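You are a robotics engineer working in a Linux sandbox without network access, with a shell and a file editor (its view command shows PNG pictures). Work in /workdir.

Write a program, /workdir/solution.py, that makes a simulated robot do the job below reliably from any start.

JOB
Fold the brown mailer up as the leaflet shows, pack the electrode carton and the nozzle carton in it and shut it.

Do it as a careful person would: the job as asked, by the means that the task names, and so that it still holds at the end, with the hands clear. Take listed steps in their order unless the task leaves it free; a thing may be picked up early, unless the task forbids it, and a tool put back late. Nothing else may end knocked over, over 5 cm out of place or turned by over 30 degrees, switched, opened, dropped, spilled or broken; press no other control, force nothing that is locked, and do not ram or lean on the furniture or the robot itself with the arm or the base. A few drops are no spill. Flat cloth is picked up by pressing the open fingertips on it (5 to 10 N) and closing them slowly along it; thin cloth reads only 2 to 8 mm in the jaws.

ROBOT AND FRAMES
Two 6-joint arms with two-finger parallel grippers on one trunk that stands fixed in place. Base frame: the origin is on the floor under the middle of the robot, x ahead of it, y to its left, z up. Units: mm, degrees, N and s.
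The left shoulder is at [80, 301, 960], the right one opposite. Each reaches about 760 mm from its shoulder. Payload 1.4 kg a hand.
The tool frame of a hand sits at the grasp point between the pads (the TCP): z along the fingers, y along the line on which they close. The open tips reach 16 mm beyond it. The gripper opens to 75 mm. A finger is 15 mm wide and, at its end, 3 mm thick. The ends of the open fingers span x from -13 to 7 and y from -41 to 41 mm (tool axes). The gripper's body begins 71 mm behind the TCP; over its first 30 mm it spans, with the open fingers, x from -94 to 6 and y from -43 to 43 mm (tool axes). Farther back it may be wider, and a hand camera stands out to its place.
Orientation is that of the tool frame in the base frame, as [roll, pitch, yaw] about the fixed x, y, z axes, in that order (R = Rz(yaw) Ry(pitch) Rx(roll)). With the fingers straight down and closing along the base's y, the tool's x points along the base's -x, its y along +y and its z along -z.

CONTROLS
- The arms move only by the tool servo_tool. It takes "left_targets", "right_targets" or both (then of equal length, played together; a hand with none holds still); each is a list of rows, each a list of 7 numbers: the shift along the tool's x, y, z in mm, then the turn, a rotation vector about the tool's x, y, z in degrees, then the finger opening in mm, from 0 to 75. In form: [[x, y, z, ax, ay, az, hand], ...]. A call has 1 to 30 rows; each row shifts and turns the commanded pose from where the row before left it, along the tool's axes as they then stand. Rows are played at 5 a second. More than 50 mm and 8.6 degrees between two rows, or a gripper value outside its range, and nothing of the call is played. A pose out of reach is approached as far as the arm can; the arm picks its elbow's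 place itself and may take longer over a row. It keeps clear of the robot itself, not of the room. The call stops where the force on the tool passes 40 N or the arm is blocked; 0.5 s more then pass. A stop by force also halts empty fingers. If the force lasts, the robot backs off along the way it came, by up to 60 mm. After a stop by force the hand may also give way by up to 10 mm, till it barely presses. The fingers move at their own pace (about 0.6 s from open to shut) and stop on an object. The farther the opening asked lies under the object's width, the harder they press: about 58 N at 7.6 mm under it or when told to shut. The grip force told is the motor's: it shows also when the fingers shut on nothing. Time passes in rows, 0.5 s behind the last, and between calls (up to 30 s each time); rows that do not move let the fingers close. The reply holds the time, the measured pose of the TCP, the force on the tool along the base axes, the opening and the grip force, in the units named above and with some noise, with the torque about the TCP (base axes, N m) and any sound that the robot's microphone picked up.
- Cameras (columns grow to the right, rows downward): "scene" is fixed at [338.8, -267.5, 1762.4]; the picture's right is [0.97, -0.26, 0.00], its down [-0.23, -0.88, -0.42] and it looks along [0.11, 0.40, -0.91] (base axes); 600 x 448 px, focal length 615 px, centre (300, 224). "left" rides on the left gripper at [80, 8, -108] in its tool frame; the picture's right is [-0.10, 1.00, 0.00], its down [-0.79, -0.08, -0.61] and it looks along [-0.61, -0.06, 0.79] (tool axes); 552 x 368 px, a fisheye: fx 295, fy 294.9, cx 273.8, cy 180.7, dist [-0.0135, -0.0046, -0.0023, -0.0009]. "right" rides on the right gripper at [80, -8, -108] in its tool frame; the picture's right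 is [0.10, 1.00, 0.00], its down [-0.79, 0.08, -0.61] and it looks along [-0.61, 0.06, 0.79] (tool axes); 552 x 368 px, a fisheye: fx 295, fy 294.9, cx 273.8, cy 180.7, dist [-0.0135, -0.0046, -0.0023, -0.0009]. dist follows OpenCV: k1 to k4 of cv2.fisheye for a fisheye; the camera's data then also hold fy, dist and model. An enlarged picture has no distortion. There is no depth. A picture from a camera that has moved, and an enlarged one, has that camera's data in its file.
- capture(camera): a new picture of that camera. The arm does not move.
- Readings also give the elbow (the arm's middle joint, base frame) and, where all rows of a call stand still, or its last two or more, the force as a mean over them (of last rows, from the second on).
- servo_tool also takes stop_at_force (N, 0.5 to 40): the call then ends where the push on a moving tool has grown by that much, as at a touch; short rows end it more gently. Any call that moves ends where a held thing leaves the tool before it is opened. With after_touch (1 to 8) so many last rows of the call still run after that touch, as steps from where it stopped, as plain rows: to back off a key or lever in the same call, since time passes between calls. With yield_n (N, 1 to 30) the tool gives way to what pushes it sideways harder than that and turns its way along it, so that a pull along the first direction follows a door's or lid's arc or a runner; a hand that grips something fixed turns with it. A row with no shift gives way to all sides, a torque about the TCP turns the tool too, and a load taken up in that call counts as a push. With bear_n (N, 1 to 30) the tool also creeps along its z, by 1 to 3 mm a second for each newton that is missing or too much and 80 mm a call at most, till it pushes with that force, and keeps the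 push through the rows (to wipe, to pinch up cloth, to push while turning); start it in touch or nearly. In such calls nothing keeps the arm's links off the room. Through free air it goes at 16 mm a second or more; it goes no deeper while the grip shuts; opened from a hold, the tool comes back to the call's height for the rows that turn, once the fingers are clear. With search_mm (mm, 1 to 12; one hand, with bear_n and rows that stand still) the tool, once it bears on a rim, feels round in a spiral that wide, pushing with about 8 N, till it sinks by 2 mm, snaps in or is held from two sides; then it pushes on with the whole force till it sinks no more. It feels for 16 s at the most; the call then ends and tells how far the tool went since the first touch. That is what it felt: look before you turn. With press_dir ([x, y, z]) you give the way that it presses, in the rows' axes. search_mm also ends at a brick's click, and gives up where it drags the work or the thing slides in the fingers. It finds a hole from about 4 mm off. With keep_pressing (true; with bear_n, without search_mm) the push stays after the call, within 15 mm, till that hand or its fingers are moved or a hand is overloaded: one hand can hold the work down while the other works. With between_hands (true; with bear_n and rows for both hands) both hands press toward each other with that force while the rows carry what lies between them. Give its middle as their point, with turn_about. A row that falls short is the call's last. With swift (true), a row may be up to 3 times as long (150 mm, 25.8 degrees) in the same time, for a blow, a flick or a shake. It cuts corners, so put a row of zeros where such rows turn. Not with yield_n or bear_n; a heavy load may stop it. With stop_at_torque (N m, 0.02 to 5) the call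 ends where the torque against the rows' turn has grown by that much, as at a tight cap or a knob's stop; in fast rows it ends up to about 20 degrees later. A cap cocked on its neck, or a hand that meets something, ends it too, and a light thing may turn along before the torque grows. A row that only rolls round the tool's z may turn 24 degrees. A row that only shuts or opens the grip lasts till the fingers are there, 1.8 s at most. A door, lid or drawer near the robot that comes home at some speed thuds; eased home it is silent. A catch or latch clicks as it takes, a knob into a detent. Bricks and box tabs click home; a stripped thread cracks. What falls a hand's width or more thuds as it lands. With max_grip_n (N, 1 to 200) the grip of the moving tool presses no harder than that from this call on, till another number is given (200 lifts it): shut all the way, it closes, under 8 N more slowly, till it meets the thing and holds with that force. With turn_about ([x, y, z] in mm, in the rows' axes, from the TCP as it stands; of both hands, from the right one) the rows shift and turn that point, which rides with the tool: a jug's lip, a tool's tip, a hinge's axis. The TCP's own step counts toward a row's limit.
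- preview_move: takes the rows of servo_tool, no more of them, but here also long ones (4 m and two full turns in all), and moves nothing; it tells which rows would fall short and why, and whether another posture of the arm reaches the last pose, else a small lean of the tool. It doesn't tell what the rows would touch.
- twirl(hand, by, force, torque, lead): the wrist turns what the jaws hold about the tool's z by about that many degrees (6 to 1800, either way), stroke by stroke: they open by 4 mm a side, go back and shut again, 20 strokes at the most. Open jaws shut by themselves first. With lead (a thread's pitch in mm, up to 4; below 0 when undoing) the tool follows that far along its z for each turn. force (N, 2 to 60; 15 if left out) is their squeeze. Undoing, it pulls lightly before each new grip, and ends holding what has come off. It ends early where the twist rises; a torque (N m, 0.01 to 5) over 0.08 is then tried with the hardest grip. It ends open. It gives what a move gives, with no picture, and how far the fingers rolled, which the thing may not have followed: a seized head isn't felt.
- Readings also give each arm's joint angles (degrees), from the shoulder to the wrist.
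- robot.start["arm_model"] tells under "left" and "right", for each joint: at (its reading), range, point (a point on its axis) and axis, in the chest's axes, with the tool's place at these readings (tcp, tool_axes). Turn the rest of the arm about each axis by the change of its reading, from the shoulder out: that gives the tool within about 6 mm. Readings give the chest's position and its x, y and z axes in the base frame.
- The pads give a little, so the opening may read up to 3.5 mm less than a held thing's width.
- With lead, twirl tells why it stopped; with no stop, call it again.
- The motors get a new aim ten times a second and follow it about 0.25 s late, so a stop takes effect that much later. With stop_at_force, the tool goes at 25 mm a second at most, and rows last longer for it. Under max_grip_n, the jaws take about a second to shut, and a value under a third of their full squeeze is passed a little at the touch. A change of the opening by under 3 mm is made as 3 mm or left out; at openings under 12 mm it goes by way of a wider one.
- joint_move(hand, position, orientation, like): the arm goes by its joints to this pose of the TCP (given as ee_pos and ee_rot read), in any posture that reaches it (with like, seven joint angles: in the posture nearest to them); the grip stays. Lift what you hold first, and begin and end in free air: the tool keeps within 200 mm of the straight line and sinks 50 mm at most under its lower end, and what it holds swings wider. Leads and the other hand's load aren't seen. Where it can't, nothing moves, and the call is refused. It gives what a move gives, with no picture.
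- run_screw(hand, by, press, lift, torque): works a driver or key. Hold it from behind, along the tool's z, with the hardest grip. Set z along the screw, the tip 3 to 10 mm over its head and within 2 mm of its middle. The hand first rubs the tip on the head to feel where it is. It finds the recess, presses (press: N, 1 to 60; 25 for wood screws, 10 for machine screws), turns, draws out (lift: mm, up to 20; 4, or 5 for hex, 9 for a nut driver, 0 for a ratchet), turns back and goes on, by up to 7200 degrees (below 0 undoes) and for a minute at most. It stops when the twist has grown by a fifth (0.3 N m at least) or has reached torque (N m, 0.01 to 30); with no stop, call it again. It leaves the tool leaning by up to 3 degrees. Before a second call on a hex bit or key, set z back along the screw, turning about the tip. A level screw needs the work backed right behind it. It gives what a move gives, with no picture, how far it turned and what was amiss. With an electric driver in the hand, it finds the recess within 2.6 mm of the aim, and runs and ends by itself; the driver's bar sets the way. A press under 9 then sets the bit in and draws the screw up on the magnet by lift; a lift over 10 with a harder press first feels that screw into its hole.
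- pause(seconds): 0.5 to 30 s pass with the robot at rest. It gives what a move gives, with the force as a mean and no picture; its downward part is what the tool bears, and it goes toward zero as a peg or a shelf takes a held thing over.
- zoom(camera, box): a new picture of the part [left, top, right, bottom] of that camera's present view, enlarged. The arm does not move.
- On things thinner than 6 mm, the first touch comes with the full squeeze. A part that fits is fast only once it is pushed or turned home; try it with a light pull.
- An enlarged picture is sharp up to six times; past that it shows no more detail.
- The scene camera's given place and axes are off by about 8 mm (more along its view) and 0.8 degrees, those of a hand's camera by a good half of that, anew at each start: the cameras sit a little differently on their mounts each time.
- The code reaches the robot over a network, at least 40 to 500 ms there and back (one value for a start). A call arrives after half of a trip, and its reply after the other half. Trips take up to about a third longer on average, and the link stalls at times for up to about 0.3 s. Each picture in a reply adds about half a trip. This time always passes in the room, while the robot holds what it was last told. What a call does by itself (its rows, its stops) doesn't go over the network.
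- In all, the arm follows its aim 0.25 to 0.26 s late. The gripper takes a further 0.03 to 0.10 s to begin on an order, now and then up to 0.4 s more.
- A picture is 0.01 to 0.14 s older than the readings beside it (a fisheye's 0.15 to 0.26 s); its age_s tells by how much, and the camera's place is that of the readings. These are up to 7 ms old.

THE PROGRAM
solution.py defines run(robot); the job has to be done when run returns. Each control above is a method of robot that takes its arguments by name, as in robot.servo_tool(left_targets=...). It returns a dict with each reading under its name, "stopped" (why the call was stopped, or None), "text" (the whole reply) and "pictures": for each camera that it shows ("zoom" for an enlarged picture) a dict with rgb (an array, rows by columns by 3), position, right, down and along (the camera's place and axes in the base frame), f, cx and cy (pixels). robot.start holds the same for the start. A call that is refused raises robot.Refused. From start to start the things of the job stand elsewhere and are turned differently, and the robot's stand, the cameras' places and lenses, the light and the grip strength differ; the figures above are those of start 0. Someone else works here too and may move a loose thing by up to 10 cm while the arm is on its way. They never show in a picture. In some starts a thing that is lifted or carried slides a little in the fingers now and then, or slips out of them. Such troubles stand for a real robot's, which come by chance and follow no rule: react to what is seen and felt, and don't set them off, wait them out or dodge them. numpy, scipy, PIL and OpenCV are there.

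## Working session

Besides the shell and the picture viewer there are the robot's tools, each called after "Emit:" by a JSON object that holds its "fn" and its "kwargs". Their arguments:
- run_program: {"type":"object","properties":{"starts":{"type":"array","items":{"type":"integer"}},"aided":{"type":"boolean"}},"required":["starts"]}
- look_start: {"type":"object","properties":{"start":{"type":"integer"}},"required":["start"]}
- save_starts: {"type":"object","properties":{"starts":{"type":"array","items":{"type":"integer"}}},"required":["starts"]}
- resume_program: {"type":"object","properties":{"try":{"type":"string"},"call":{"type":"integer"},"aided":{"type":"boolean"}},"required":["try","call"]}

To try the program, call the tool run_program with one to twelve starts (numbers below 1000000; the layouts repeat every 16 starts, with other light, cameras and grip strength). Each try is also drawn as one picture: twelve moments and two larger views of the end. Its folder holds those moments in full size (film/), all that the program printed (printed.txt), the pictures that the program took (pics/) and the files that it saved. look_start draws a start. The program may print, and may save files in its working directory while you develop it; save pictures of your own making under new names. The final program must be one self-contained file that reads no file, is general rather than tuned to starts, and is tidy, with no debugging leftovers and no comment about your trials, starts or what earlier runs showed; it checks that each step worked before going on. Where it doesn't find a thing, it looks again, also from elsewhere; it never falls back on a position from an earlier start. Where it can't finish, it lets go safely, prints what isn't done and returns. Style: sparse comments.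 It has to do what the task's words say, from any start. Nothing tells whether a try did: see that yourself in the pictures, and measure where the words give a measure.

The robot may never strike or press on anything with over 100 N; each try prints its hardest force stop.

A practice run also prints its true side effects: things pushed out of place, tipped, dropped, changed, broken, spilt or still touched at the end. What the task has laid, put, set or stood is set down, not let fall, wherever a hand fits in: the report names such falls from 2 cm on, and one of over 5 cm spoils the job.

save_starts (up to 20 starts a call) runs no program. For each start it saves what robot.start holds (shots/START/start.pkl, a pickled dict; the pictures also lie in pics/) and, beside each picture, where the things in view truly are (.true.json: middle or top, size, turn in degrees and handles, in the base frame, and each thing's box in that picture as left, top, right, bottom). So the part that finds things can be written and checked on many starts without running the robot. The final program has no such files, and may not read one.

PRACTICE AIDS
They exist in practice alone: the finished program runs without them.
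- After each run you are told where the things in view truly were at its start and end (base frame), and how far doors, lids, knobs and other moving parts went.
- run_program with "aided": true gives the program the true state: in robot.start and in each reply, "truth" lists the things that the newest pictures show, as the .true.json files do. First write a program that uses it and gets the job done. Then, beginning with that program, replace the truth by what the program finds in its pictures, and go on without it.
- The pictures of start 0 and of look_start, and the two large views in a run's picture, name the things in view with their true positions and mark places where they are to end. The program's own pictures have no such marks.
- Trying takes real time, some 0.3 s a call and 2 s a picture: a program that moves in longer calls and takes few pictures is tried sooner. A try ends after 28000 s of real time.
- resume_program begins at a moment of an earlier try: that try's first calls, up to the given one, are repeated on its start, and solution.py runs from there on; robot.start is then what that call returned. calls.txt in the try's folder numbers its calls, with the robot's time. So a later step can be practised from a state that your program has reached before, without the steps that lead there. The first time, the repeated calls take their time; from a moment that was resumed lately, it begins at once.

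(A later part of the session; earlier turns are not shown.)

View /workdir/v/m.png

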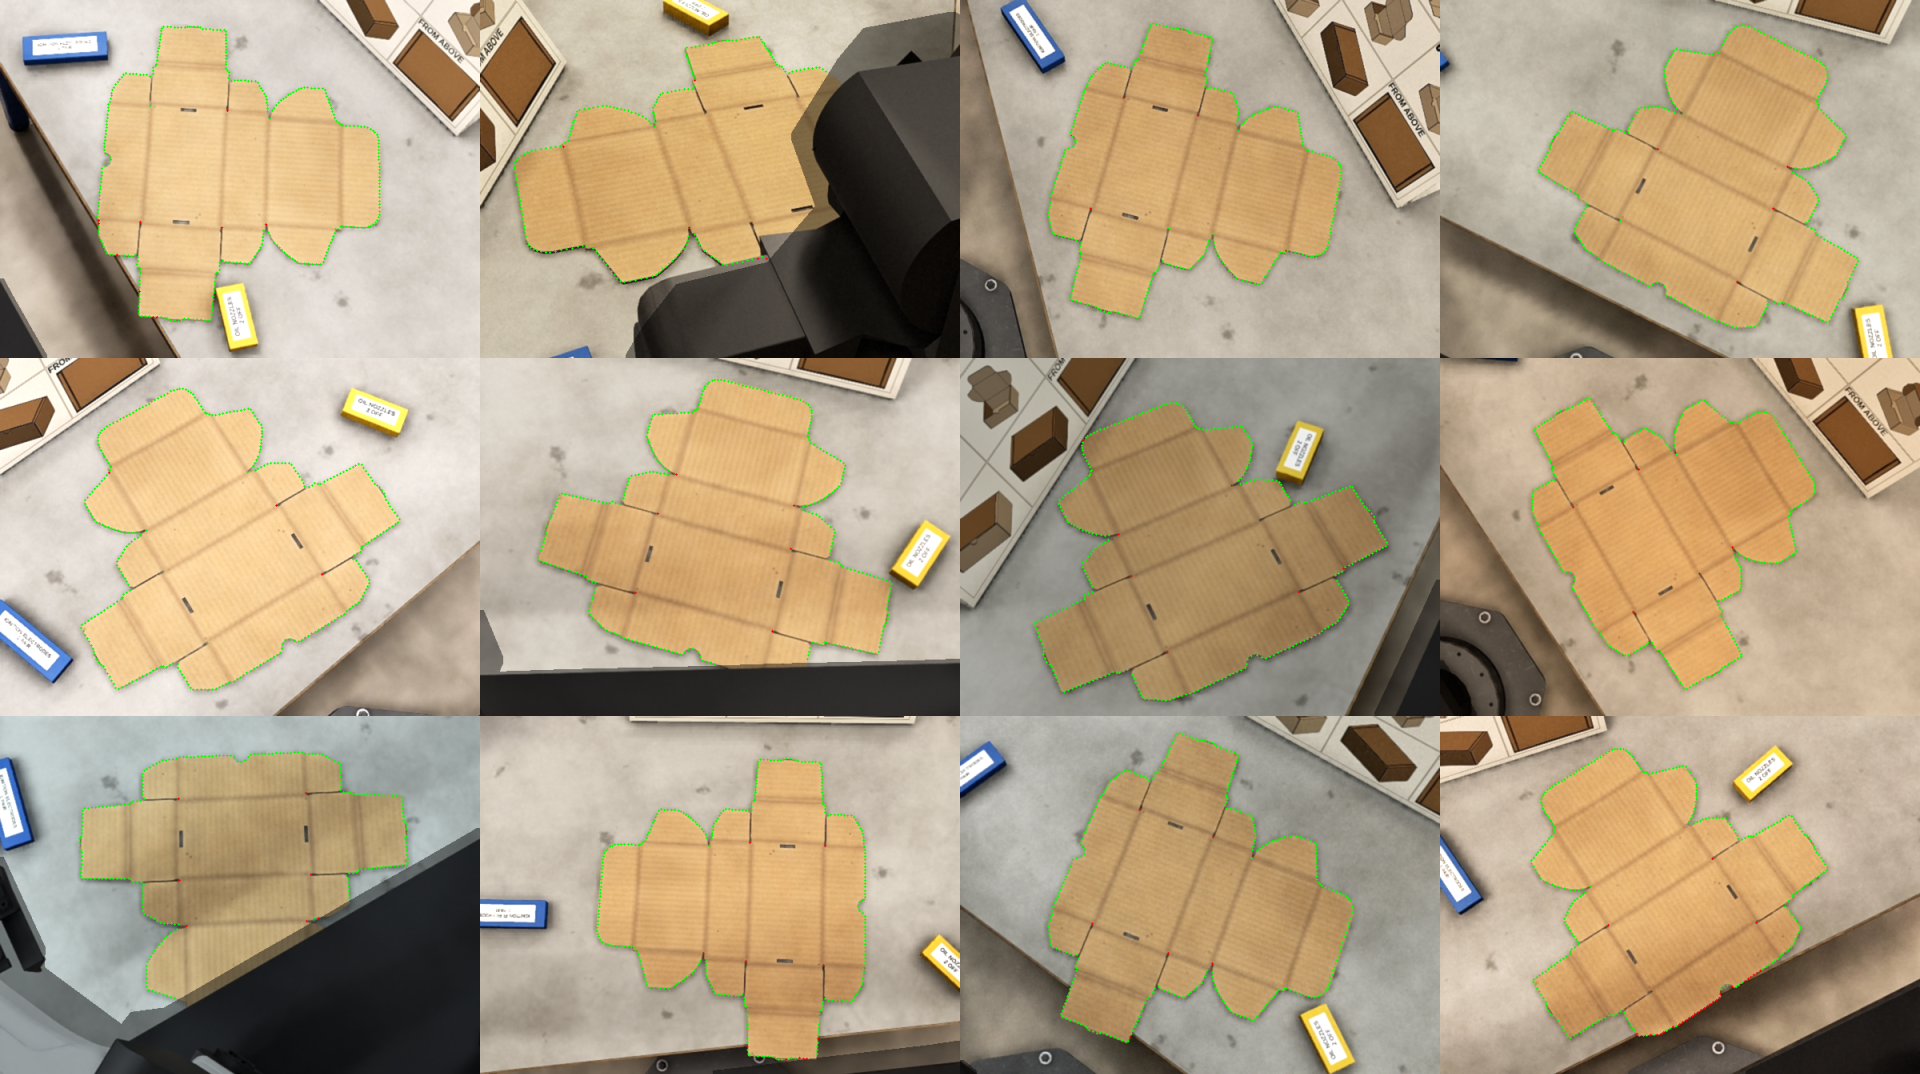

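```bash
cd /workdir; ls; wc -l src/*.py dev/*.py; cat src/see.py
```

```text
dev
geo.py
mont.py
old
pics
rect.py
runs
shots
solution.py
src
src_0150
start0
v
   49 src/cam.py
  472 src/fold.py
  135 src/kin.py
  215 src/rig.py
  234 src/see.py
  152 src/shapes.py
   32 dev/blank.py
   20 dev/calib0.py
    8 dev/data.py
   12 dev/draw.py
   47 dev/dry.py
   34 dev/feas.py
    8 dev/hist.py
    7 dev/hist2.py
   74 dev/lab.py
   11 dev/o_ear.py
    9 dev/o_ear2.py
   20 dev/o_tuck.py
   25 dev/o_wing.py
   11 dev/o_wing2.py
    8 dev/o_wing3.py
   19 dev/opt.py
   54 dev/t_cal.py
   29 dev/t_cal2.py
 1685 total
from shapes import *

NAMES = list(PANELS)


def sample(image, uv, border=0):
    uv = np.asarray(uv, np.float32)
    return cv2.remap(image, uv[..., 0], uv[..., 1], cv2.INTER_LINEAR, borderValue=(border,) * 4)


def ramp(value, low, high):
    return np.clip((value - low) / (high - low), 0, 1)


def camera_pose(picture):
    axes = np.column_stack([picture['right'], picture['down'], picture['along']])
    return frame(Ro.from_matrix(axes).as_matrix(), picture['position'])


class View:
    """A picture, its camera's pose (columns: right, down, along) and what the robot hides of it."""

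    def __init__(self, picture, pose, blockers=()):
        self.pose, self.rgb = pose, cv2.GaussianBlur(picture['rgb'].astype(np.float32), (0, 0), 0.7)
        self.focal = np.array([picture['f'], picture.get('fy', picture['f'])])
        self.centre = np.array([picture['cx'], picture['cy']]) - 0.5
        self.dist = picture['dist'] if picture.get('model') == 'fisheye' else None
        self.open = np.ones(self.rgb.shape[:2], np.float32)
        for points in blockers:
            ahead = points[apply(inv(pose), points)[:, 2] > 0.25 * np.linalg.norm(points - pose[:3, 3], axis=1)]
            if len(ahead) > 2:
                cv2.fillConvexPoly(self.open, cv2.convexHull(self.project(ahead).round().astype(np.int32)), 0)
        self.open = cv2.erode(self.open, np.ones((9, 9)))
        self.balance(np.zeros(3))

    def balance(self, cast):
        """Sorts the pixels, given the table's colour cast in this camera."""
        tint = np.log(self.rgb + 8) - cast.astype(np.float32)
        self.warmth, self.redness = tint[..., 0] - tint[..., 2], tint[..., 0] - tint[..., 1]
        hue = self.redness / np.maximum(self.warmth, 0.2)
        self.card = ramp(self.warmth, 0.2, 0.45) * ramp(hue, 0.17, 0.25) * ramp(hue, 0.8, 0.65)
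        self.votes = (self.card - (1 - self.card) * ramp(self.rgb.max(2), 35, 70)) * self.open

    def project(self, points):
        d = (points - self.pose[:3, 3]) @ self.pose[:3, :3]
        if self.dist is None:
            return d[..., :2] / np.maximum(d[..., 2:], 1.0) * self.focal + self.centre
        r = np.maximum(np.hypot(d[..., 0], d[..., 1]), 1e-9)
        a = np.minimum(np.arctan2(r, d[..., 2]), 1.4)
        return d[..., :2] * (a * np.polyval([*self.dist[::-1], 1], a * a) / r)[..., None] * self.focal + self.centre


def rim(outline, step):
    """Points along a polygon, and the outward normals there."""
    sense = np.sign(cv2.contourArea(outline.astype(np.float32), True))
    rows = []
    for a, b in zip(outline, np.roll(outline, -1, 0)):
        n = int(np.linalg.norm(b - a) / step + 0.6)
        rows += [(*(a + (b - a) * (i + 0.5) / n), *(sense * unit(b - a)[::-1] * (1, -1))) for i in range(n)]
    return np.array(rows)


def blank_labels():
    labels = np.full((560, 560), -1, np.int32)
    for k, name in enumerate(NAMES):
        cv2.fillPoly(labels, [((PANELS[name][3] + 280) * 8).astype(np.int32)], k, shift=3)
    return labels


LABELS = blank_labels()
RIMS = [rim(PANELS[name][3], 5.0) for name in NAMES]
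RIM_PANEL = np.concatenate([np.full(len(r), k) for k, r in enumerate(RIMS)])
RIM_POINT, RIM_OUT = level(np.concatenate(RIMS)[:, :2], CARD / 2), level(np.concatenate(RIMS)[:, 2:], 0)
CORNERS = [level(np.concatenate([np.linspace(a, b, int(np.linalg.norm(b - a) / 40) + 1, False)
                                 for a, b in zip(PANELS[name][3], np.roll(PANELS[name][3], -1, 0))]), CARD / 2) for name in NAMES]


def stacked(pose, folds):
    return np.array(list(panel_frames(pose, folds).values()))


def placed(frames, panel, points):
    return np.einsum('nij,nj->ni', frames[panel, :3, :3], points) + frames[panel, :3, 3]


def cast_rays(frames, eye, points, own):
    """How far behind these points the rays from the eye first meet another panel."""
    depth, length = np.full(len(points), np.inf), np.linalg.norm(points - eye, axis=1)
    for k, t in enumerate(frames):
        origin, rays = apply(inv(t), eye), (points - eye) @ t[:3, :3]
        far = (CARD / 2 - origin[2]) / (rays[:, 2] + 1e-9)
        x, y = np.clip(origin[:2] + far[:, None] * rays[:, :2] + 280.5, 0, 559).astype(int).T
        hit = (LABELS[y, x] == k) & (far > 0) & (own != k)
        depth[hit] = np.minimum(depth[hit], ((far - 1) * length)[hit])
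    return depth


def find_edges(view, frames, reach):
    """For each rim point in sight: its panel, its place there, the normal in the picture, and the edge found along it."""
    eye, axes = view.pose[:3, 3], frames[RIM_PANEL, :3, :3]
    points, out = placed(frames, RIM_PANEL, RIM_POINT), np.einsum('nij,nj->ni', axes, RIM_OUT)
    along = np.cross(axes[:, :, 2], out)
    aside = np.cross(along, points - eye)
    aside *= (np.sign((aside * out).sum(1)) / (np.linalg.norm(aside, axis=1) + 1e-9))[:, None]
    local = RIM_POINT + np.outer(np.sign((aside * axes[:, :, 2]).sum(1)) * CARD / 2, UP)
    behind = np.minimum(*(cast_rays(frames, eye, points + gap * aside, RIM_PANEL) for gap in (2.5, 5)))
    points = placed(frames, RIM_PANEL, local)
    uv = view.project(points)
    normal = (view.project(points + along) - uv)[:, ::-1] * (1, -1)
    normal *= (np.sign(((view.project(points + aside) - uv) * normal).sum(1)) / (np.linalg.norm(normal, axis=1) + 1e-9))[:, None]
    seen = (behind > 12) & (sample(view.open, uv[:, None])[:, 0] > 0.99) & ((points - eye) @ view.pose[:3, 2] > 30)
    steps = np.arange(-reach - 4, reach + 4.1, 0.5)
    lines = uv[:, None] + steps[:, None] * normal[:, None]
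    rgb, card, free = (sample(image, lines) for image in (view.rgb, view.card, view.open))
    inside, outside = (card[:, :-16] + card[:, 3:-13]) / 2, (card[:, 13:-3] + card[:, 16:]) / 2
    slope = np.linalg.norm(rgb[:, 9:-7] - rgb[:, 7:-9], axis=2)
    contrast = np.linalg.norm(rgb[:, 12:-4] - rgb[:, 4:-12], axis=2) / (np.linalg.norm(rgb[:, 12:-4] + rgb[:, 4:-12], axis=2) / 2 + 30)
    fits = np.where(np.isinf(behind)[:, None], ramp(inside - outside, 0.2, 0.7) * ramp(contrast, 0.03, 0.12),
                    inside * ramp(contrast, 0.15, 0.4) * (reach < 9))
    fits *= free[:, :-16] * free[:, 16:]
    best = (fits * np.sqrt(slope) * np.exp(-0.5 * (steps[8:-8] / reach) ** 2))[:, 1:-1].argmax(1) + 1
    rows = np.arange(len(best))
    around = np.clip(best[:, None] + np.arange(-3, 4), 0, slope.shape[1] - 1)
    weights = slope[rows[:, None], around] ** 3 + 1e-9
    offset = np.where(fits[rows, best] > 0.4, (steps[8:-8][around] * weights).sum(1) / weights.sum(1), np.nan)
    return RIM_PANEL[seen], local[seen], normal[seen], (uv + offset[:, None] * normal)[seen], np.isinf(behind)[seen]


def overlap(views, frames):
    """How well the mailer's outline covers the card-coloured pixels, in square millimetres."""
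    corners = np.concatenate([apply(t, c) for t, c in zip(frames, CORNERS)])
    total = 0.0
    for view in views:
        mask = np.zeros(view.votes[::2, ::2].shape, np.uint8)
        for outline in np.split((4 * view.project(corners)).astype(np.int32), np.cumsum([len(c) for c in CORNERS])[:-1]):
            cv2.fillPoly(mask, [outline], 1, shift=3)
        total += view.votes[::2, ::2][mask > 0].sum() * (2 * np.linalg.norm(frames[0, :3, 3] - view.pose[:3, 3]) / view.focal[0]) ** 2
    return total


class Fit:
    """The mailer's pose and folds, fitted to pictures. slack: how far the pose's six freedoms and the named folds may be off."""

    def __init__(self, views, pose, folds, slack, loose):
        self.views, self.start, self.rest, self.names = views, pose, folds, list(loose)
        self.slack = np.r_[slack, list(loose.values())].astype(float)
        self.x = np.r_[np.zeros(6), [folds.get(name, 0) for name in loose]]
        self.prior = self.x.copy()

    def state(self, x=None):
        x = self.x if x is None else x
        return self.start @ twist(x), {**self.rest, **dict(zip(self.names, x[6:]))}

    def search(self, rounds=8, size=50):
        random, mean, spread = np.random.default_rng(0), self.x, np.diag(self.slack ** 2)
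        for _ in range(rounds):
            tries = np.r_[[mean], random.multivariate_normal(mean, spread, size)]
            scores = [overlap(self.views, stacked(*self.state(x))) - 40 * (((x - self.prior) / self.slack) ** 2).sum() for x in tries]
            best = tries[np.argsort(scores)[::-1][:size // 6]]
            mean, spread = best[:size // 12].mean(0), 0.3 * spread + 0.7 * np.cov(best.T)
        self.x = mean
        return self

    def refine(self, reaches=(12, 8, 5, 3, 3)):
        for reach in reaches:
            frames = [stacked(*self.state(self.x + d)) for d in np.r_[[0 * self.x], 0.1 * np.eye(len(self.x))]]
            found = [find_edges(view, frames[0], reach) for view in self.views]
            misses = np.concatenate([[((view.project(placed(f, panel, local)) - edge) * normal).sum(1) for f in frames]
                                     for view, (panel, local, normal, edge, _) in zip(self.views, found)], axis=1)
            valid = np.isfinite(misses[0])
            miss, slopes, step = misses[0, valid], (misses[1:, valid] - misses[0, valid]).T / 0.1, 0 * self.x
            for scale in np.linspace(reach / 2, max(0.8, reach / 5), 6):
                weight = 0.25 / (1 + ((miss + slopes @ step) / scale) ** 2) ** 2
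                self.certainty = slopes.T * weight @ slopes + np.diag(self.slack ** -2)
                step = -np.linalg.solve(self.certainty, slopes.T * weight @ miss + (self.x - self.prior) / self.slack ** 2)
            self.x = self.x + step
        self.panel, self.outer = (np.concatenate([f[i] for f in found]) for i in (0, 4))
        self.met = valid.copy()
        self.met[valid] = abs(miss + slopes @ step) < 2
        self.doubt = np.sqrt(np.diag(np.linalg.inv(self.certainty)))
        self.found = found
        return self

    def support(self, *names):
        """The share of the visible outline, of these panels or of all, that lies on edges in the pictures."""
        chosen = self.outer & (np.isin(self.panel, [NAMES.index(name) for name in names]) | (not names))
        return self.met[chosen].sum() / (chosen.sum() + 4)


def arm_parts(hand, q, grip, camera=True):
    """The arm as convex clouds of points."""
    tool, capsules = links(hand, q)
    _, p, _ = fk(hand, q, True)
    parts = [(part + (0, grip / 2, 0)) * (1, s, 1) for part in FINGER for s in (1, -1)]
    parts += [shell(-94, 6, y, y + 30, -95, -71, 25) for y in (-60, -30, 0, 30)] + BODY[hand][1:] * camera
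    limbs = [np.r_[a + 1.15 * r * BALL, b + 1.15 * r * BALL] for a, b, r in capsules + [(p[1], p[2], 45)]]
    return [apply(tool, part) for part in parts] + limbs * camera


SHELF_PARTS = [block(-60, 163, y, y + 70, 830, 895) for y in range(-420, 420, 70)]
PLAN_STEP = 3.0
PLAN = np.dstack([*np.mgrid[30:930:PLAN_STEP, -660:660:PLAN_STEP], np.zeros((300, 440))])


def plan(view, image, height):
    """An image seen from above, on a level over the table; rows run along x, columns along y."""
    return sample(image, view.project(PLAN + (TABLE + height) * UP))


def table_cast(view):
    """The colour of the commonest bright tint in front of the robot."""
    tint = plan(view, np.log(view.rgb + 8) * view.open[..., None], 0)[100:220, 50:390].reshape(-1, 3)
    tint = tint[tint.min(1) > np.log(70)]
    if len(tint) < 500:
        return None
    warmth = tint[:, 0] - tint[:, 2]
    tint = tint[abs(warmth - np.percentile(warmth, 25)) < 0.08]
    return np.median(tint - tint[:, 1:2], 0)


def find_blank(views):
    """The pose at which the flat blank best covers the card-coloured pixels, and the share of it that they fill."""
    votes = sum(plan(view, view.votes, CARD) for view in views) / len(views)
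    votes = cv2.copyMakeBorder(cv2.resize(votes, None, fx=0.5, fy=0.5, interpolation=cv2.INTER_AREA), *[47] * 4, cv2.BORDER_CONSTANT)
    spots = np.dstack([*np.mgrid[-47:48, -47:48] * 2 * PLAN_STEP, np.zeros((95, 95))])
    shape = (LABELS >= 0).astype(np.float32)
    shape = 1.5 * shape - 0.5 * cv2.dilate(shape, np.ones((37, 37)))
    best = []
    for yaw in range(-180, 180, 4):
        scores = cv2.matchTemplate(votes, sample(shape, (spots @ rot(UP, yaw))[..., :2] + 280), cv2.TM_CCORR)
        i, j = np.unravel_index(scores.argmax(), scores.shape)
        best.append((scores.max() * (2 * PLAN_STEP) ** 2 / (LABELS >= 0).sum(), *(PLAN[2 * i, 2 * j, :2] + PLAN_STEP / 2), yaw))
    share, *pose = max(best)
    return planar(*pose), share
```

```bash
cd /workdir; cat src/kin.py src/shapes.py src/rig.py
```

```text
import numpy as np
from scipy.spatial.transform import Rotation as Ro

HANDS = ('left', 'right')
SIDE = {'left': 1.0, 'right': -1.0}
TABLE = 740.0
Q_LO = np.array([-148, -88, 2, -88, 2, -118.0])
Q_HI = np.array([173, 118, 175, 88, 178, 118.0])
Q_REF = np.array([0, 0, 90, 90, 90, 0.0])
UP = np.array([0, 0, 1.0])


def log(*words):
    print(*words)


def unit(v):
    v = np.asarray(v, float)
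    return v / np.linalg.norm(v)


def rot(axis, deg):
    x, y, z = axis
    k = np.array([[0, -z, y], [z, 0, -x], [-y, x, 0.0]])
    a = np.radians(deg)
    return np.eye(3) + np.sin(a) * k + (1 - np.cos(a)) * (k @ k)


def frame(r=None, p=(0, 0, 0)):
    t = np.eye(4)
    if r is not None:
        t[:3, :3] = r
    t[:3, 3] = p
    return t


def inv(t):
    return frame(t[:3, :3].T, -t[:3, :3].T @ t[:3, 3])


def apply(t, p):
    return np.asarray(p, float) @ t[:3, :3].T + t[:3, 3]


def about(point, axis, deg):
    r = rot(axis, deg)
    return frame(r, np.asarray(point, float) - r @ point)


def twist(v):
    return frame(Ro.from_rotvec(v[3:6], degrees=True).as_matrix(), v[:3])


def untwist(t):
    return np.r_[t[:3, 3], Ro.from_matrix(t[:3, :3]).as_rotvec(degrees=True)]


def planar(x, y, yaw, z=TABLE):
    return frame(rot(UP, yaw), (x, y, z))


def yaw_of(t):
    return np.degrees(np.arctan2(t[1, 0], t[0, 0]))


def wrap(a, period=360.0):
    return (a + period / 2) % period - period / 2


def joint_axes(hand):
    s = SIDE[hand]
    points = np.array([[60, 0, 919], [80, 0, 960], [80, 0, 1224], [325, 0, 1284],
                       [364.5, 0, 1210], [325, 0, 1174.7]]) + [0, 300 * s, 0]
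    axes = np.array([[0, 0, -s], [0, 1, 0], [0, 1, 0], [0, 1, 0], [s, 0, 0], [0, 0, s]])
    return points, axes, frame(np.diag([-1, 1, -1.0]), (281, 300 * s, 1043.7))


def fk(hand, q, full=False):
    points, axes, tool = joint_axes(hand)
    t, ps, axs = np.eye(4), [], []
    for p, a, d in zip(points, axes, q - Q_REF):
        ps.append(apply(t, p))
        axs.append(t[:3, :3] @ a)
        t = t @ about(p, a, d)
    return (t @ tool, np.array(ps), np.array(axs)) if full else t @ tool


def ik(hand, t):
    """Elbow-up joint angles for a tool pose, and the margin (degrees) to the nearest limit."""
    s = SIDE[hand]
    r = t[:3, :3]
    wrist = apply(t, (-44, 0, -166.3)) - (60, 300 * s, 960)
    heading = np.degrees(np.arctan2(wrist[1], wrist[0]))
    m = rot(UP, -heading) @ r @ np.diag([-1, 1, -1.0])
    pitch, roll, spin = Ro.from_matrix(m).as_euler('YXZ', degrees=True)
    u = np.hypot(wrist[0], wrist[1]) - 20 + 74 * np.sin(np.radians(pitch))
    v = wrist[2] + 74 * np.cos(np.radians(pitch))
    d, fore = np.hypot(u, v), np.hypot(245, 60)
    c = (d * d - 264 ** 2 - fore ** 2) / (2 * 264 * fore)
    bend = np.arccos(np.clip(c, -1, 1))
    q2 = np.degrees(np.arctan2(u, v) - np.arctan2(fore * np.sin(bend), 264 + fore * np.cos(bend)))
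    q3 = np.degrees(bend) + 13.76
    q = np.array([-s * heading, q2, q3, 180 + pitch - q2 - q3, 90 + s * roll, s * spin])
    return q, joint_margin(q) - max(0.0, d - 264 - fore)


def joint_margin(q):
    return min((q - Q_LO).min(), (Q_HI - q).min(), q[2] - 30)


def joints(reply, hand):
    return np.array(reply[hand + '_joint angles'], float)[[0, 1, 3, 4, 5, 6]]


def read_pose(reply, hand):
    return frame(Ro.from_euler('xyz', reply[hand + '_ee_rot'], degrees=True).as_matrix(),
                 reply[hand + '_ee_pos'])


def between(a, b, f):
    turn = Ro.from_matrix(a[:3, :3].T @ b[:3, :3]).as_rotvec()
    return frame(a[:3, :3] @ Ro.from_rotvec(turn * f).as_matrix(), a[:3, 3] + f * (b[:3, 3] - a[:3, 3]))


def aim(along, back):
    """Tool axes with the fingers along one direction and the camera side toward another."""
    z = unit(along)
    x = unit(np.asarray(back, float) - z * (z @ back))
    return np.column_stack([x, np.cross(z, x), z])


def jacobian(hand, q, point):
    """Metres of a point's motion, and turn, for each radian of each joint."""
    _, p, a = fk(hand, q, True)
    return np.vstack([np.cross(a, (point - p) / 1000).T, a.T])
from kin import *
import cv2
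from scipy.spatial import ConvexHull

# The blank's frame: origin under the middle of its floor, x along the long side, y toward the lid.
CARD = 3.0
EAR = [(85, 55.2), (129, 55.2), (132.7, 59), (132.7, 93), (108, 107.4), (85, 109.3)]
WING = [(76.8, 113.5), (86, 115), (95, 119), (104, 125.5), (113, 135.5), (121, 146), (127.7, 156.5),
        (127.7, 187), (76.8, 204.7)]
INNER = [(154, -49), (211.7, -46), (211.7, -10), (214.7, -8), (214.7, 8), (211.7, 10), (211.7, 46), (154, 49)]
END = {1: 'right', -1: 'left'}


def mirrored(half):
    return half + [(-x, y) for x, y in half[::-1]]


def make_panels():
    """name: (parent, a point of its crease, the crease's axis, outline in the flat blank), parents first."""
    panels = {
        'floor': (None, None, None, mirrored([(88.3, -51.5), (88.3, 51.5)])),
        'front': ('floor', (0, -51.5), (-1, 0),
                  mirrored([(3, -100.7), (8.5, -104.5), (11, -111), (85, -111), (85, -51.5)])),
        'back': ('floor', (0, 51.5), (1, 0), mirrored([(85, 51.5), (85, 109.8)])),
        'lid': ('back', (0, 109.8), (1, 0), mirrored([(76.8, 109.8), (76.8, 210)])),
        'tuck': ('lid', (0, 210), (1, 0),
                 mirrored([(73, 210), (73, 241), (71.4, 249), (66.8, 256), (60, 260.6), (52, 262.2)])),
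    }
    for s, end in END.items():
        for name, parent, x, outline in (
                ('front ear', 'front', 85, [(x, -y) for x, y in EAR[::-1]]),
                ('back ear', 'back', 85, EAR),
                ('wing', 'lid', 76.8, WING),
                ('outer', 'floor', 88.3, [(88.3, -53.3), (147.3, -53.3), (147.3, 53.3), (88.3, 53.3)]),
                ('top', end + ' outer', 147.3, [(147.3, -49.3), (154, -49), (154, 49), (147.3, 49.3)]),
                ('inner', end + ' top', 154, INNER)):
            panels[f'{end} {name}'] = (parent, (s * x, 0), (0, -s), [(s * a, b) for a, b in outline][::s])
    return {k: (p, c, a, np.array(o, float)) for k, (p, c, a, o) in panels.items()}


PANELS = make_panels()


def panel_frames(pose, folds):
    """Where each panel's flat-blank coordinates lie once the creases are folded by these angles."""
    out = {}
    for name, (parent, crease, axis, _) in PANELS.items():
        out[name] = pose if parent is None else out[parent] @ about((*crease, CARD / 2), (*axis, 0), folds.get(name, 0))
    return out


def level(points, z):
    return np.column_stack([points, np.full(len(points), float(z))])


def fill(outline, step):
    """Points on and inside a polygon."""
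    rim = [a + (b - a) * f for a, b in zip(outline, np.roll(outline, -1, 0))
           for f in np.arange(0, 1, 1 / np.ceil(np.linalg.norm(b - a) / step))]
    lo, hi = outline.min(0), outline.max(0)
    grid = np.mgrid[lo[0]:hi[0]:step, lo[1]:hi[1]:step].reshape(2, -1).T
    contour = outline.astype(np.float32)
    return np.array(rim + [p for p in grid if cv2.pointPolygonTest(contour, tuple(p), True) > step / 3])


PANEL_POINTS = {name: level(fill(p[3], 7.0), CARD / 2) for name, p in PANELS.items()}


def mailer_points(pose, folds):
    return np.concatenate([apply(t, PANEL_POINTS[name]) for name, t in panel_frames(pose, folds).items()])


def block(x0, x1, y0, y1, z0, z1):
    return np.array([(x, y, z) for x in (x0, x1) for y in (y0, y1) for z in (z0, z1)], float)


def faces(corners):
    return np.unique(ConvexHull(corners).equations.round(5), axis=0)


def shell(x0, x1, y0, y1, z0, z1, step):
    """Points on the faces of a block."""
    axes = [np.linspace(a, b, int((b - a) / step) + 2) for a, b in ((x0, x1), (y0, y1), (z0, z1))]
    p = np.stack(np.meshgrid(*axes), -1).reshape(-1, 3)
    return p[((p == (x0, y0, z0)) | (p == (x1, y1, z1))).any(1)]


TIP = 16.0
FINGER_RINGS = [block(x, 6.5, 0, thick, z, z) for z, x, thick in
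                ((TIP, -5.5, 3), (-7, -28, 6), (-29, -53, 14), (-54, -94, 24), (-71, -94, 24))]
FINGER = [np.concatenate(pair) for pair in zip(FINGER_RINGS, FINGER_RINGS[1:])]
BODY = {hand: [block(-94, 6, -43, 43, -95, -71), block(-94, -74, -15, 15, -125, -95),
               block(-20, 80, 8 * s - 5, 8 * s + 5, -127, -117), block(70, 101, 8 * s - 15, 8 * s + 15, -137, -100)]
        for hand, s in SIDE.items()}
FINGER_FACES = [faces(part) for part in FINGER]
BODY_FACES = {hand: [faces(part) for part in parts] for hand, parts in BODY.items()}
SHELF = shell(60, 160, -410, 410, 830, 893, 20)


def links(hand, q):
    """The tool's pose and the arm behind the gripper as capsules (end, end, radius)."""
    tool, p, a = fk(hand, q, True)
    wrist = apply(tool, (-44, 0, -166.3))
    ahead = a[4] * SIDE[hand]
    knee = p[2] + 50 * unit(np.cross(p[3] - p[2], a[2]))
    return tool, [(apply(tool, (-44, 0, -115)), wrist, 31), (wrist, wrist + 70 * ahead, 34),
                  (p[3] - 15 * a[3], p[3] + 15 * a[3], 38), (p[3], wrist + 55 * ahead, 25), (knee, p[3], 38),
                  (p[2] - 20 * a[2], p[2] + 20 * a[2], 52)]


def finger_gap(tool, grip, points):
    local = (points - tool[:3, 3]) @ tool[:3, :3]
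    local[:, 1] = abs(local[:, 1]) - grip / 2
    return np.min([(local @ f[:, :3].T + f[:, 3]).max(1) for f in FINGER_FACES], 0)


def arm_gap(hand, q, grip, points):
    """The least distance between an arm and some points, below zero where they lie inside it."""
    tool, capsules = links(hand, q)
    gap = np.inf
    for a, b, radius in capsules:
        along = np.clip((points - a) @ (b - a) / ((b - a) @ (b - a)), 0, 1)
        gap = min(gap, np.linalg.norm(points - a - along[:, None] * (b - a), axis=1).min() - radius)
    local = (points - tool[:3, 3]) @ tool[:3, :3]
    near = (abs(local - (0, 0, -60)) < (150, 110, 130)).all(1)
    if near.any():
        gap = min(gap, finger_gap(tool, grip, points[near]).min(),
                  *((local[near] @ f[:, :3].T + f[:, 3]).max(1).min() for f in BODY_FACES[hand]))
    return min(gap, 50.0)


def hand_corners(hand, grip):
    finger = np.concatenate(FINGER_RINGS)[::2] + (0, grip / 2, 0)
    return np.concatenate([finger, finger * (1, -1, 1)] + BODY[hand])


def height_over_table(hand, q, grip):
    tool, capsules = links(hand, q)
    return min(apply(tool, hand_corners(hand, grip))[:, 2].min(), *(min(a[2], b[2]) - r for a, b, r in capsules)) - TABLE


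BALL = np.array([unit(v) for v in np.mgrid[-1:2, -1:2, -1:2].reshape(3, -1).T if v.any()])


def arm_points(hand, q, grip):
    """Points that outline an arm."""
    tool, capsules = links(hand, q)
    corners = hand_corners(hand, grip)
    halfway = [(corners[:-k] + corners[k:]) / 2 for k in (1, 2, 4)]
    balls = [a + (b - a) * f + r * BALL for a, b, r in capsules
             for f in np.linspace(0, 1, int(np.linalg.norm(b - a) / 35) + 2)]
    return np.concatenate([apply(tool, np.concatenate([corners] + halfway))] + balls)
from shapes import *

STIFFNESS = np.array([240, 240, 240, 22, 20, 15.0])
SWEEP = np.array([7, 7, 6, 4, 3.5, 1.8])
OTHER = {'left': 'right', 'right': 'left'}
FINGERS_DOWN = np.diag([-1, 1, -1.0])
PARK = {hand: frame(FINGERS_DOWN, (270, 440 * s, 970)) for hand, s in SIDE.items()}


class Trouble(Exception):
    pass


class Way:
    """A pose of the tool, its opening, and the force that it is to exert at a point."""

    def __init__(self, pose, grip, force=None, at=None):
        self.pose, self.grip, self.force = pose, float(np.clip(grip, 0, 75)), force
        self.at = pose[:3, 3] if at is None else at

    def shifted(self, by):
        return Way(frame(None, by) @ self.pose, self.grip, self.force, self.at + by)


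class Arm:
    """Maps between an arm's readings and where it truly is."""

    def __init__(self, hand, start):
        self.hand = hand
        self.offsets, self.base, self.mount = np.zeros(6), np.eye(4), np.eye(4)
        self.command, self.grip = read_pose(start, hand), float(start[hand + '_grip_width'])

    def true(self, reading):
        return self.base @ fk(self.hand, ik(self.hand, reading)[0] + self.offsets)

    def joints_for(self, way):
        q = ik(self.hand, inv(self.base) @ way.pose)[0]
        if way.force is not None:
            q = q + np.degrees(jacobian(self.hand, q, way.at)[:3].T @ way.force / STIFFNESS)
        return q - self.offsets

    def margin(self, way):
        return min(ik(self.hand, inv(self.base) @ way.pose)[1] + 2, joint_margin(self.joints_for(way)))


class Rig:
    def __init__(self, robot):
        self.robot, self.last = robot, robot.start
        self.arms = {hand: Arm(hand, robot.start) for hand in HANDS}
        self.things = np.zeros((0, 3))
        self.clicks, self.offs = 0, []
        self.random = np.random.default_rng(0)

    def pose(self, hand):
        return self.arms[hand].true(read_pose(self.last, hand))

    def width(self, hand):
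        return self.last[hand + '_grip_width']

    def squeeze(self, hand):
        return self.last[hand + '_grasp_force']

    def force(self, hand):
        return np.array(self.last.get(hand + '_mean force', self.last[hand + '_ft_force']), float)

    def resync(self, hand):
        """The command is the measured pose plus the joints' deflection under the measured load."""
        reading = read_pose(self.last, hand)
        q = ik(hand, reading)[0]
        load = np.r_[self.last[hand + '_ft_force'], self.last[hand + '_wrist_torque']] * bool(self.last['stopped'])
        self.arms[hand].command = fk(hand, q - np.degrees(jacobian(hand, q, reading[:3, 3]).T @ load / STIFFNESS))

    def play(self, tracks, **options):
        """tracks: for each hand one (commanded pose, opening) a row. Tells whether all were played."""
        for first in range(0, len(next(iter(tracks.values()))), 30):
            rows = {}
            for hand, track in tracks.items():
                arm, rows[hand + '_targets'] = self.arms[hand], []
                for pose, grip in track[first:first + 30]:
                    rows[hand + '_targets'].append([*untwist(inv(arm.command) @ pose).round(4).tolist(), grip])
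                    arm.command, arm.grip = pose, grip
            self.last = self.robot.servo_tool(**rows, **options)
            self.clicks += 'click' in str(self.last.get('heard'))
            if self.last['stopped'] or 'out of reach' in self.last['text']:
                log('INTERRUPTED', self.last['stopped'], [(k, v) for k, v in self.last.items() if 'reach' in k])
                for hand in HANDS:
                    if self.last['stopped'] or f'{hand} hand out of reach' in self.last['text']:
                        self.resync(hand)
                return False
        return True

    def together(self, ways, step=12.0, turn=6.0, hold=0, **options):
        """Straight moves through the ways given for one hand or, in step, for both."""
        tracks = {hand: [(self.arms[hand].command, 0)] for hand in ways}
        for stage in zip(*ways.values()):
            goals = {}
            for hand, way in zip(ways, stage):
                if self.arms[hand].margin(way) < 0.5:
                    raise Trouble(f'the {hand} hand cannot reach {way.pose[:3, 3].round()}')
                goals[hand] = (tracks[hand][-1][0], fk(hand, self.arms[hand].joints_for(way)), way.grip)
            moves = np.array([untwist(inv(a) @ b) for a, b, _ in goals.values()]).reshape(-1, 2, 3)
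            n = int((np.linalg.norm(moves, axis=2) / (step, turn)).max()) + 1
            for hand, (a, b, grip) in goals.items():
                tracks[hand] += [(between(a, b, (i + 1) / n), grip) for i in range(n)]
        return self.play({hand: track[1:] + track[-1:] * hold for hand, track in tracks.items()}, **options)

    def move(self, hand, ways, **options):
        return self.together({hand: ways}, **options)

    def miss(self, hand, way):
        return way.at - apply(self.pose(hand) @ inv(way.pose), way.at)

    def follow(self, ways, extra=None, **options):
        """Moves through ways that are shifted by extra, and returns the shift that would have done better."""
        extra = extra or {hand: np.zeros(3) for hand in ways}
        self.together({hand: [way.shifted(extra[hand]) for way in track] for hand, track in ways.items()}, hold=1, **options)
        return {hand: np.clip(extra[hand] + 0.7 * self.miss(hand, track[-1]), -12, 12) for hand, track in ways.items()}

    def settle(self, ways, axes=(1, 1, 1), within=2.0, tries=3):
        """Makes up for the joints' friction until the hands' working points are where these ways put them."""
        extra = {hand: np.zeros(3) for hand in ways}
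        for _ in range(tries):
            errors = {hand: self.miss(hand, way) * axes for hand, way in ways.items()}
            if max(map(np.linalg.norm, errors.values())) < within:
                break
            for hand in ways:
                extra[hand] += np.clip(0.8 * errors[hand], -10, 10)
            self.together({hand: [way.shifted(extra[hand])] for hand, way in ways.items()}, hold=1)
        return extra

    def ease(self, ways):
        """How far a pose of both hands is from the joints' limits, the shelf and the other arm."""
        q = {hand: ik(hand, way.pose)[0] for hand, way in ways.items()}
        apart = arm_gap('left', q['left'], 75, arm_points('right', q['right'], 75)) if len(q) > 1 else np.inf
        return min(apart, *(min(self.arms[hand].margin(way) * 2, arm_gap(hand, q[hand], 75, SHELF)) for hand, way in ways.items()))

    def obstacles(self, hand):
        other = OTHER[hand]
        q = ik(other, self.pose(other))[0]
        return np.concatenate([self.things, SHELF, arm_points(other, q, self.width(other))])

    def clearance(self, hand, q, grip, points):
        return min(arm_gap(hand, q, grip, points), height_over_table(hand, q, grip))

    def route(self, hand, start, goal, grip, room=16.0):
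        """Joint angles to pass on a free way, or None. Near its ends the way may be as tight as they are."""
        points = self.obstacles(hand)
        probes = hand_corners(hand, grip)[::5]
        ends = [(apply(fk(hand, q), probes), self.clearance(hand, q, grip, points) - 2) for q in (start, goal)]

        def clear(q):
            at = apply(fk(hand, q), probes)
            need = min(room, *(gap + 0.12 * np.linalg.norm(at - end, axis=1).max() for end, gap in ends))
            return self.clearance(hand, q, grip, points) >= need

        def free(a, b):
            n = int(abs(b - a) @ SWEEP / 20) + 2
            return all(clear(a + (b - a) * f) for f in sorted(np.arange(1, n + 1) / n, key=lambda f: (f * 2.618) % 1))

        def nearest(tree, q):
            return min(tree, key=lambda path: abs(path[-1] - q) @ SWEEP)

        trees = [[[start]], [[goal]]]
        path = [start, goal] if free(start, goal) else None
        for attempt in range(0 if path else 700):
            grown, other = trees[attempt % 2], trees[1 - attempt % 2]
            branch = grown[-self.random.integers(1, min(len(grown), 12) + 1)] if attempt % 3 else grown[0]
            pose = fk(hand, branch[-1])
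            shift = self.random.normal(25 * UP - 25 * pose[:3, 2], 35) * self.random.uniform(0.4, 1.8)
            aimed = between(pose, fk(hand, other[0][0]), self.random.uniform(0, 0.5) ** 2)
            q, margin = ik(hand, frame(None, shift) @ aimed @ twist(np.r_[0, 0, 0, self.random.normal(0, 7, 3)]))
            if margin > 3 and free(branch[-1], q):
                grown.append(branch + [q])
                link = nearest(other, q)
                if free(q, link[-1]):
                    path = (grown[-1] + link[::-1])[::1 - 2 * (attempt % 2)]
                    break
        if path is None:
            return None
        stations = [0]
        while stations[-1] < len(path) - 1:
            i = stations[-1]
            stations.append(next(k for k in range(len(path) - 1, i, -1) if k == i + 1 or free(path[i], path[k])))
        return [path[i] for i in stations[1:]]

    def travel(self, hand, pose, grip=None, hold=1):
        arm = self.arms[hand]
        way = Way(pose, arm.grip if grip is None else grip)
        if arm.margin(way) < 0.5:
            raise Trouble(f'the {hand} hand cannot reach {pose[:3, 3].round()}')
        start, goal = ik(hand, self.pose(hand))[0], ik(hand, pose)[0]
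        stations = self.route(hand, start, goal, max(way.grip, min(arm.grip, self.width(hand))))
        if stations is None:
            raise Trouble(f'the {hand} hand has no free way to {pose[:3, 3].round()}')
        q, track = ik(hand, arm.command)[0], []
        for station in stations:
            target = arm.joints_for(Way(fk(hand, station), 0))
            for n in range(1, 80):
                poses = [fk(hand, q + (target - q) * i / n) for i in range(n + 1)]
                steps = np.array([untwist(inv(a) @ b) for a, b in zip(poses, poses[1:])])
                if (np.linalg.norm(steps.reshape(-1, 2, 3), axis=2) < (42, 8.3)).all():
                    break
            track += [(p, way.grip) for p in poses[1:]]
            q = target
        if not self.play({hand: track + track[-1:] * hold}):
            raise Trouble(f'the {hand} hand was stopped on its way')
        reading = read_pose(self.last, hand)
        self.offs.append((hand, ik(hand, arm.command)[0], ik(hand, reading)[0], ik(hand, track[max(-3, -len(track))][0])[0], reading[:3, 3] - arm.command[:3, 3]))
        if np.linalg.norm(reading[:3, 3] - arm.command[:3, 3]) > 12:
            log('DRIFT', hand, reading[:3, 3] - arm.command[:3, 3])
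            arm.command = reading

    def park(self, hand):
        if np.linalg.norm(self.pose(hand)[:3, 3] - PARK[hand][:3, 3]) > 20:
            self.travel(hand, PARK[hand])
```

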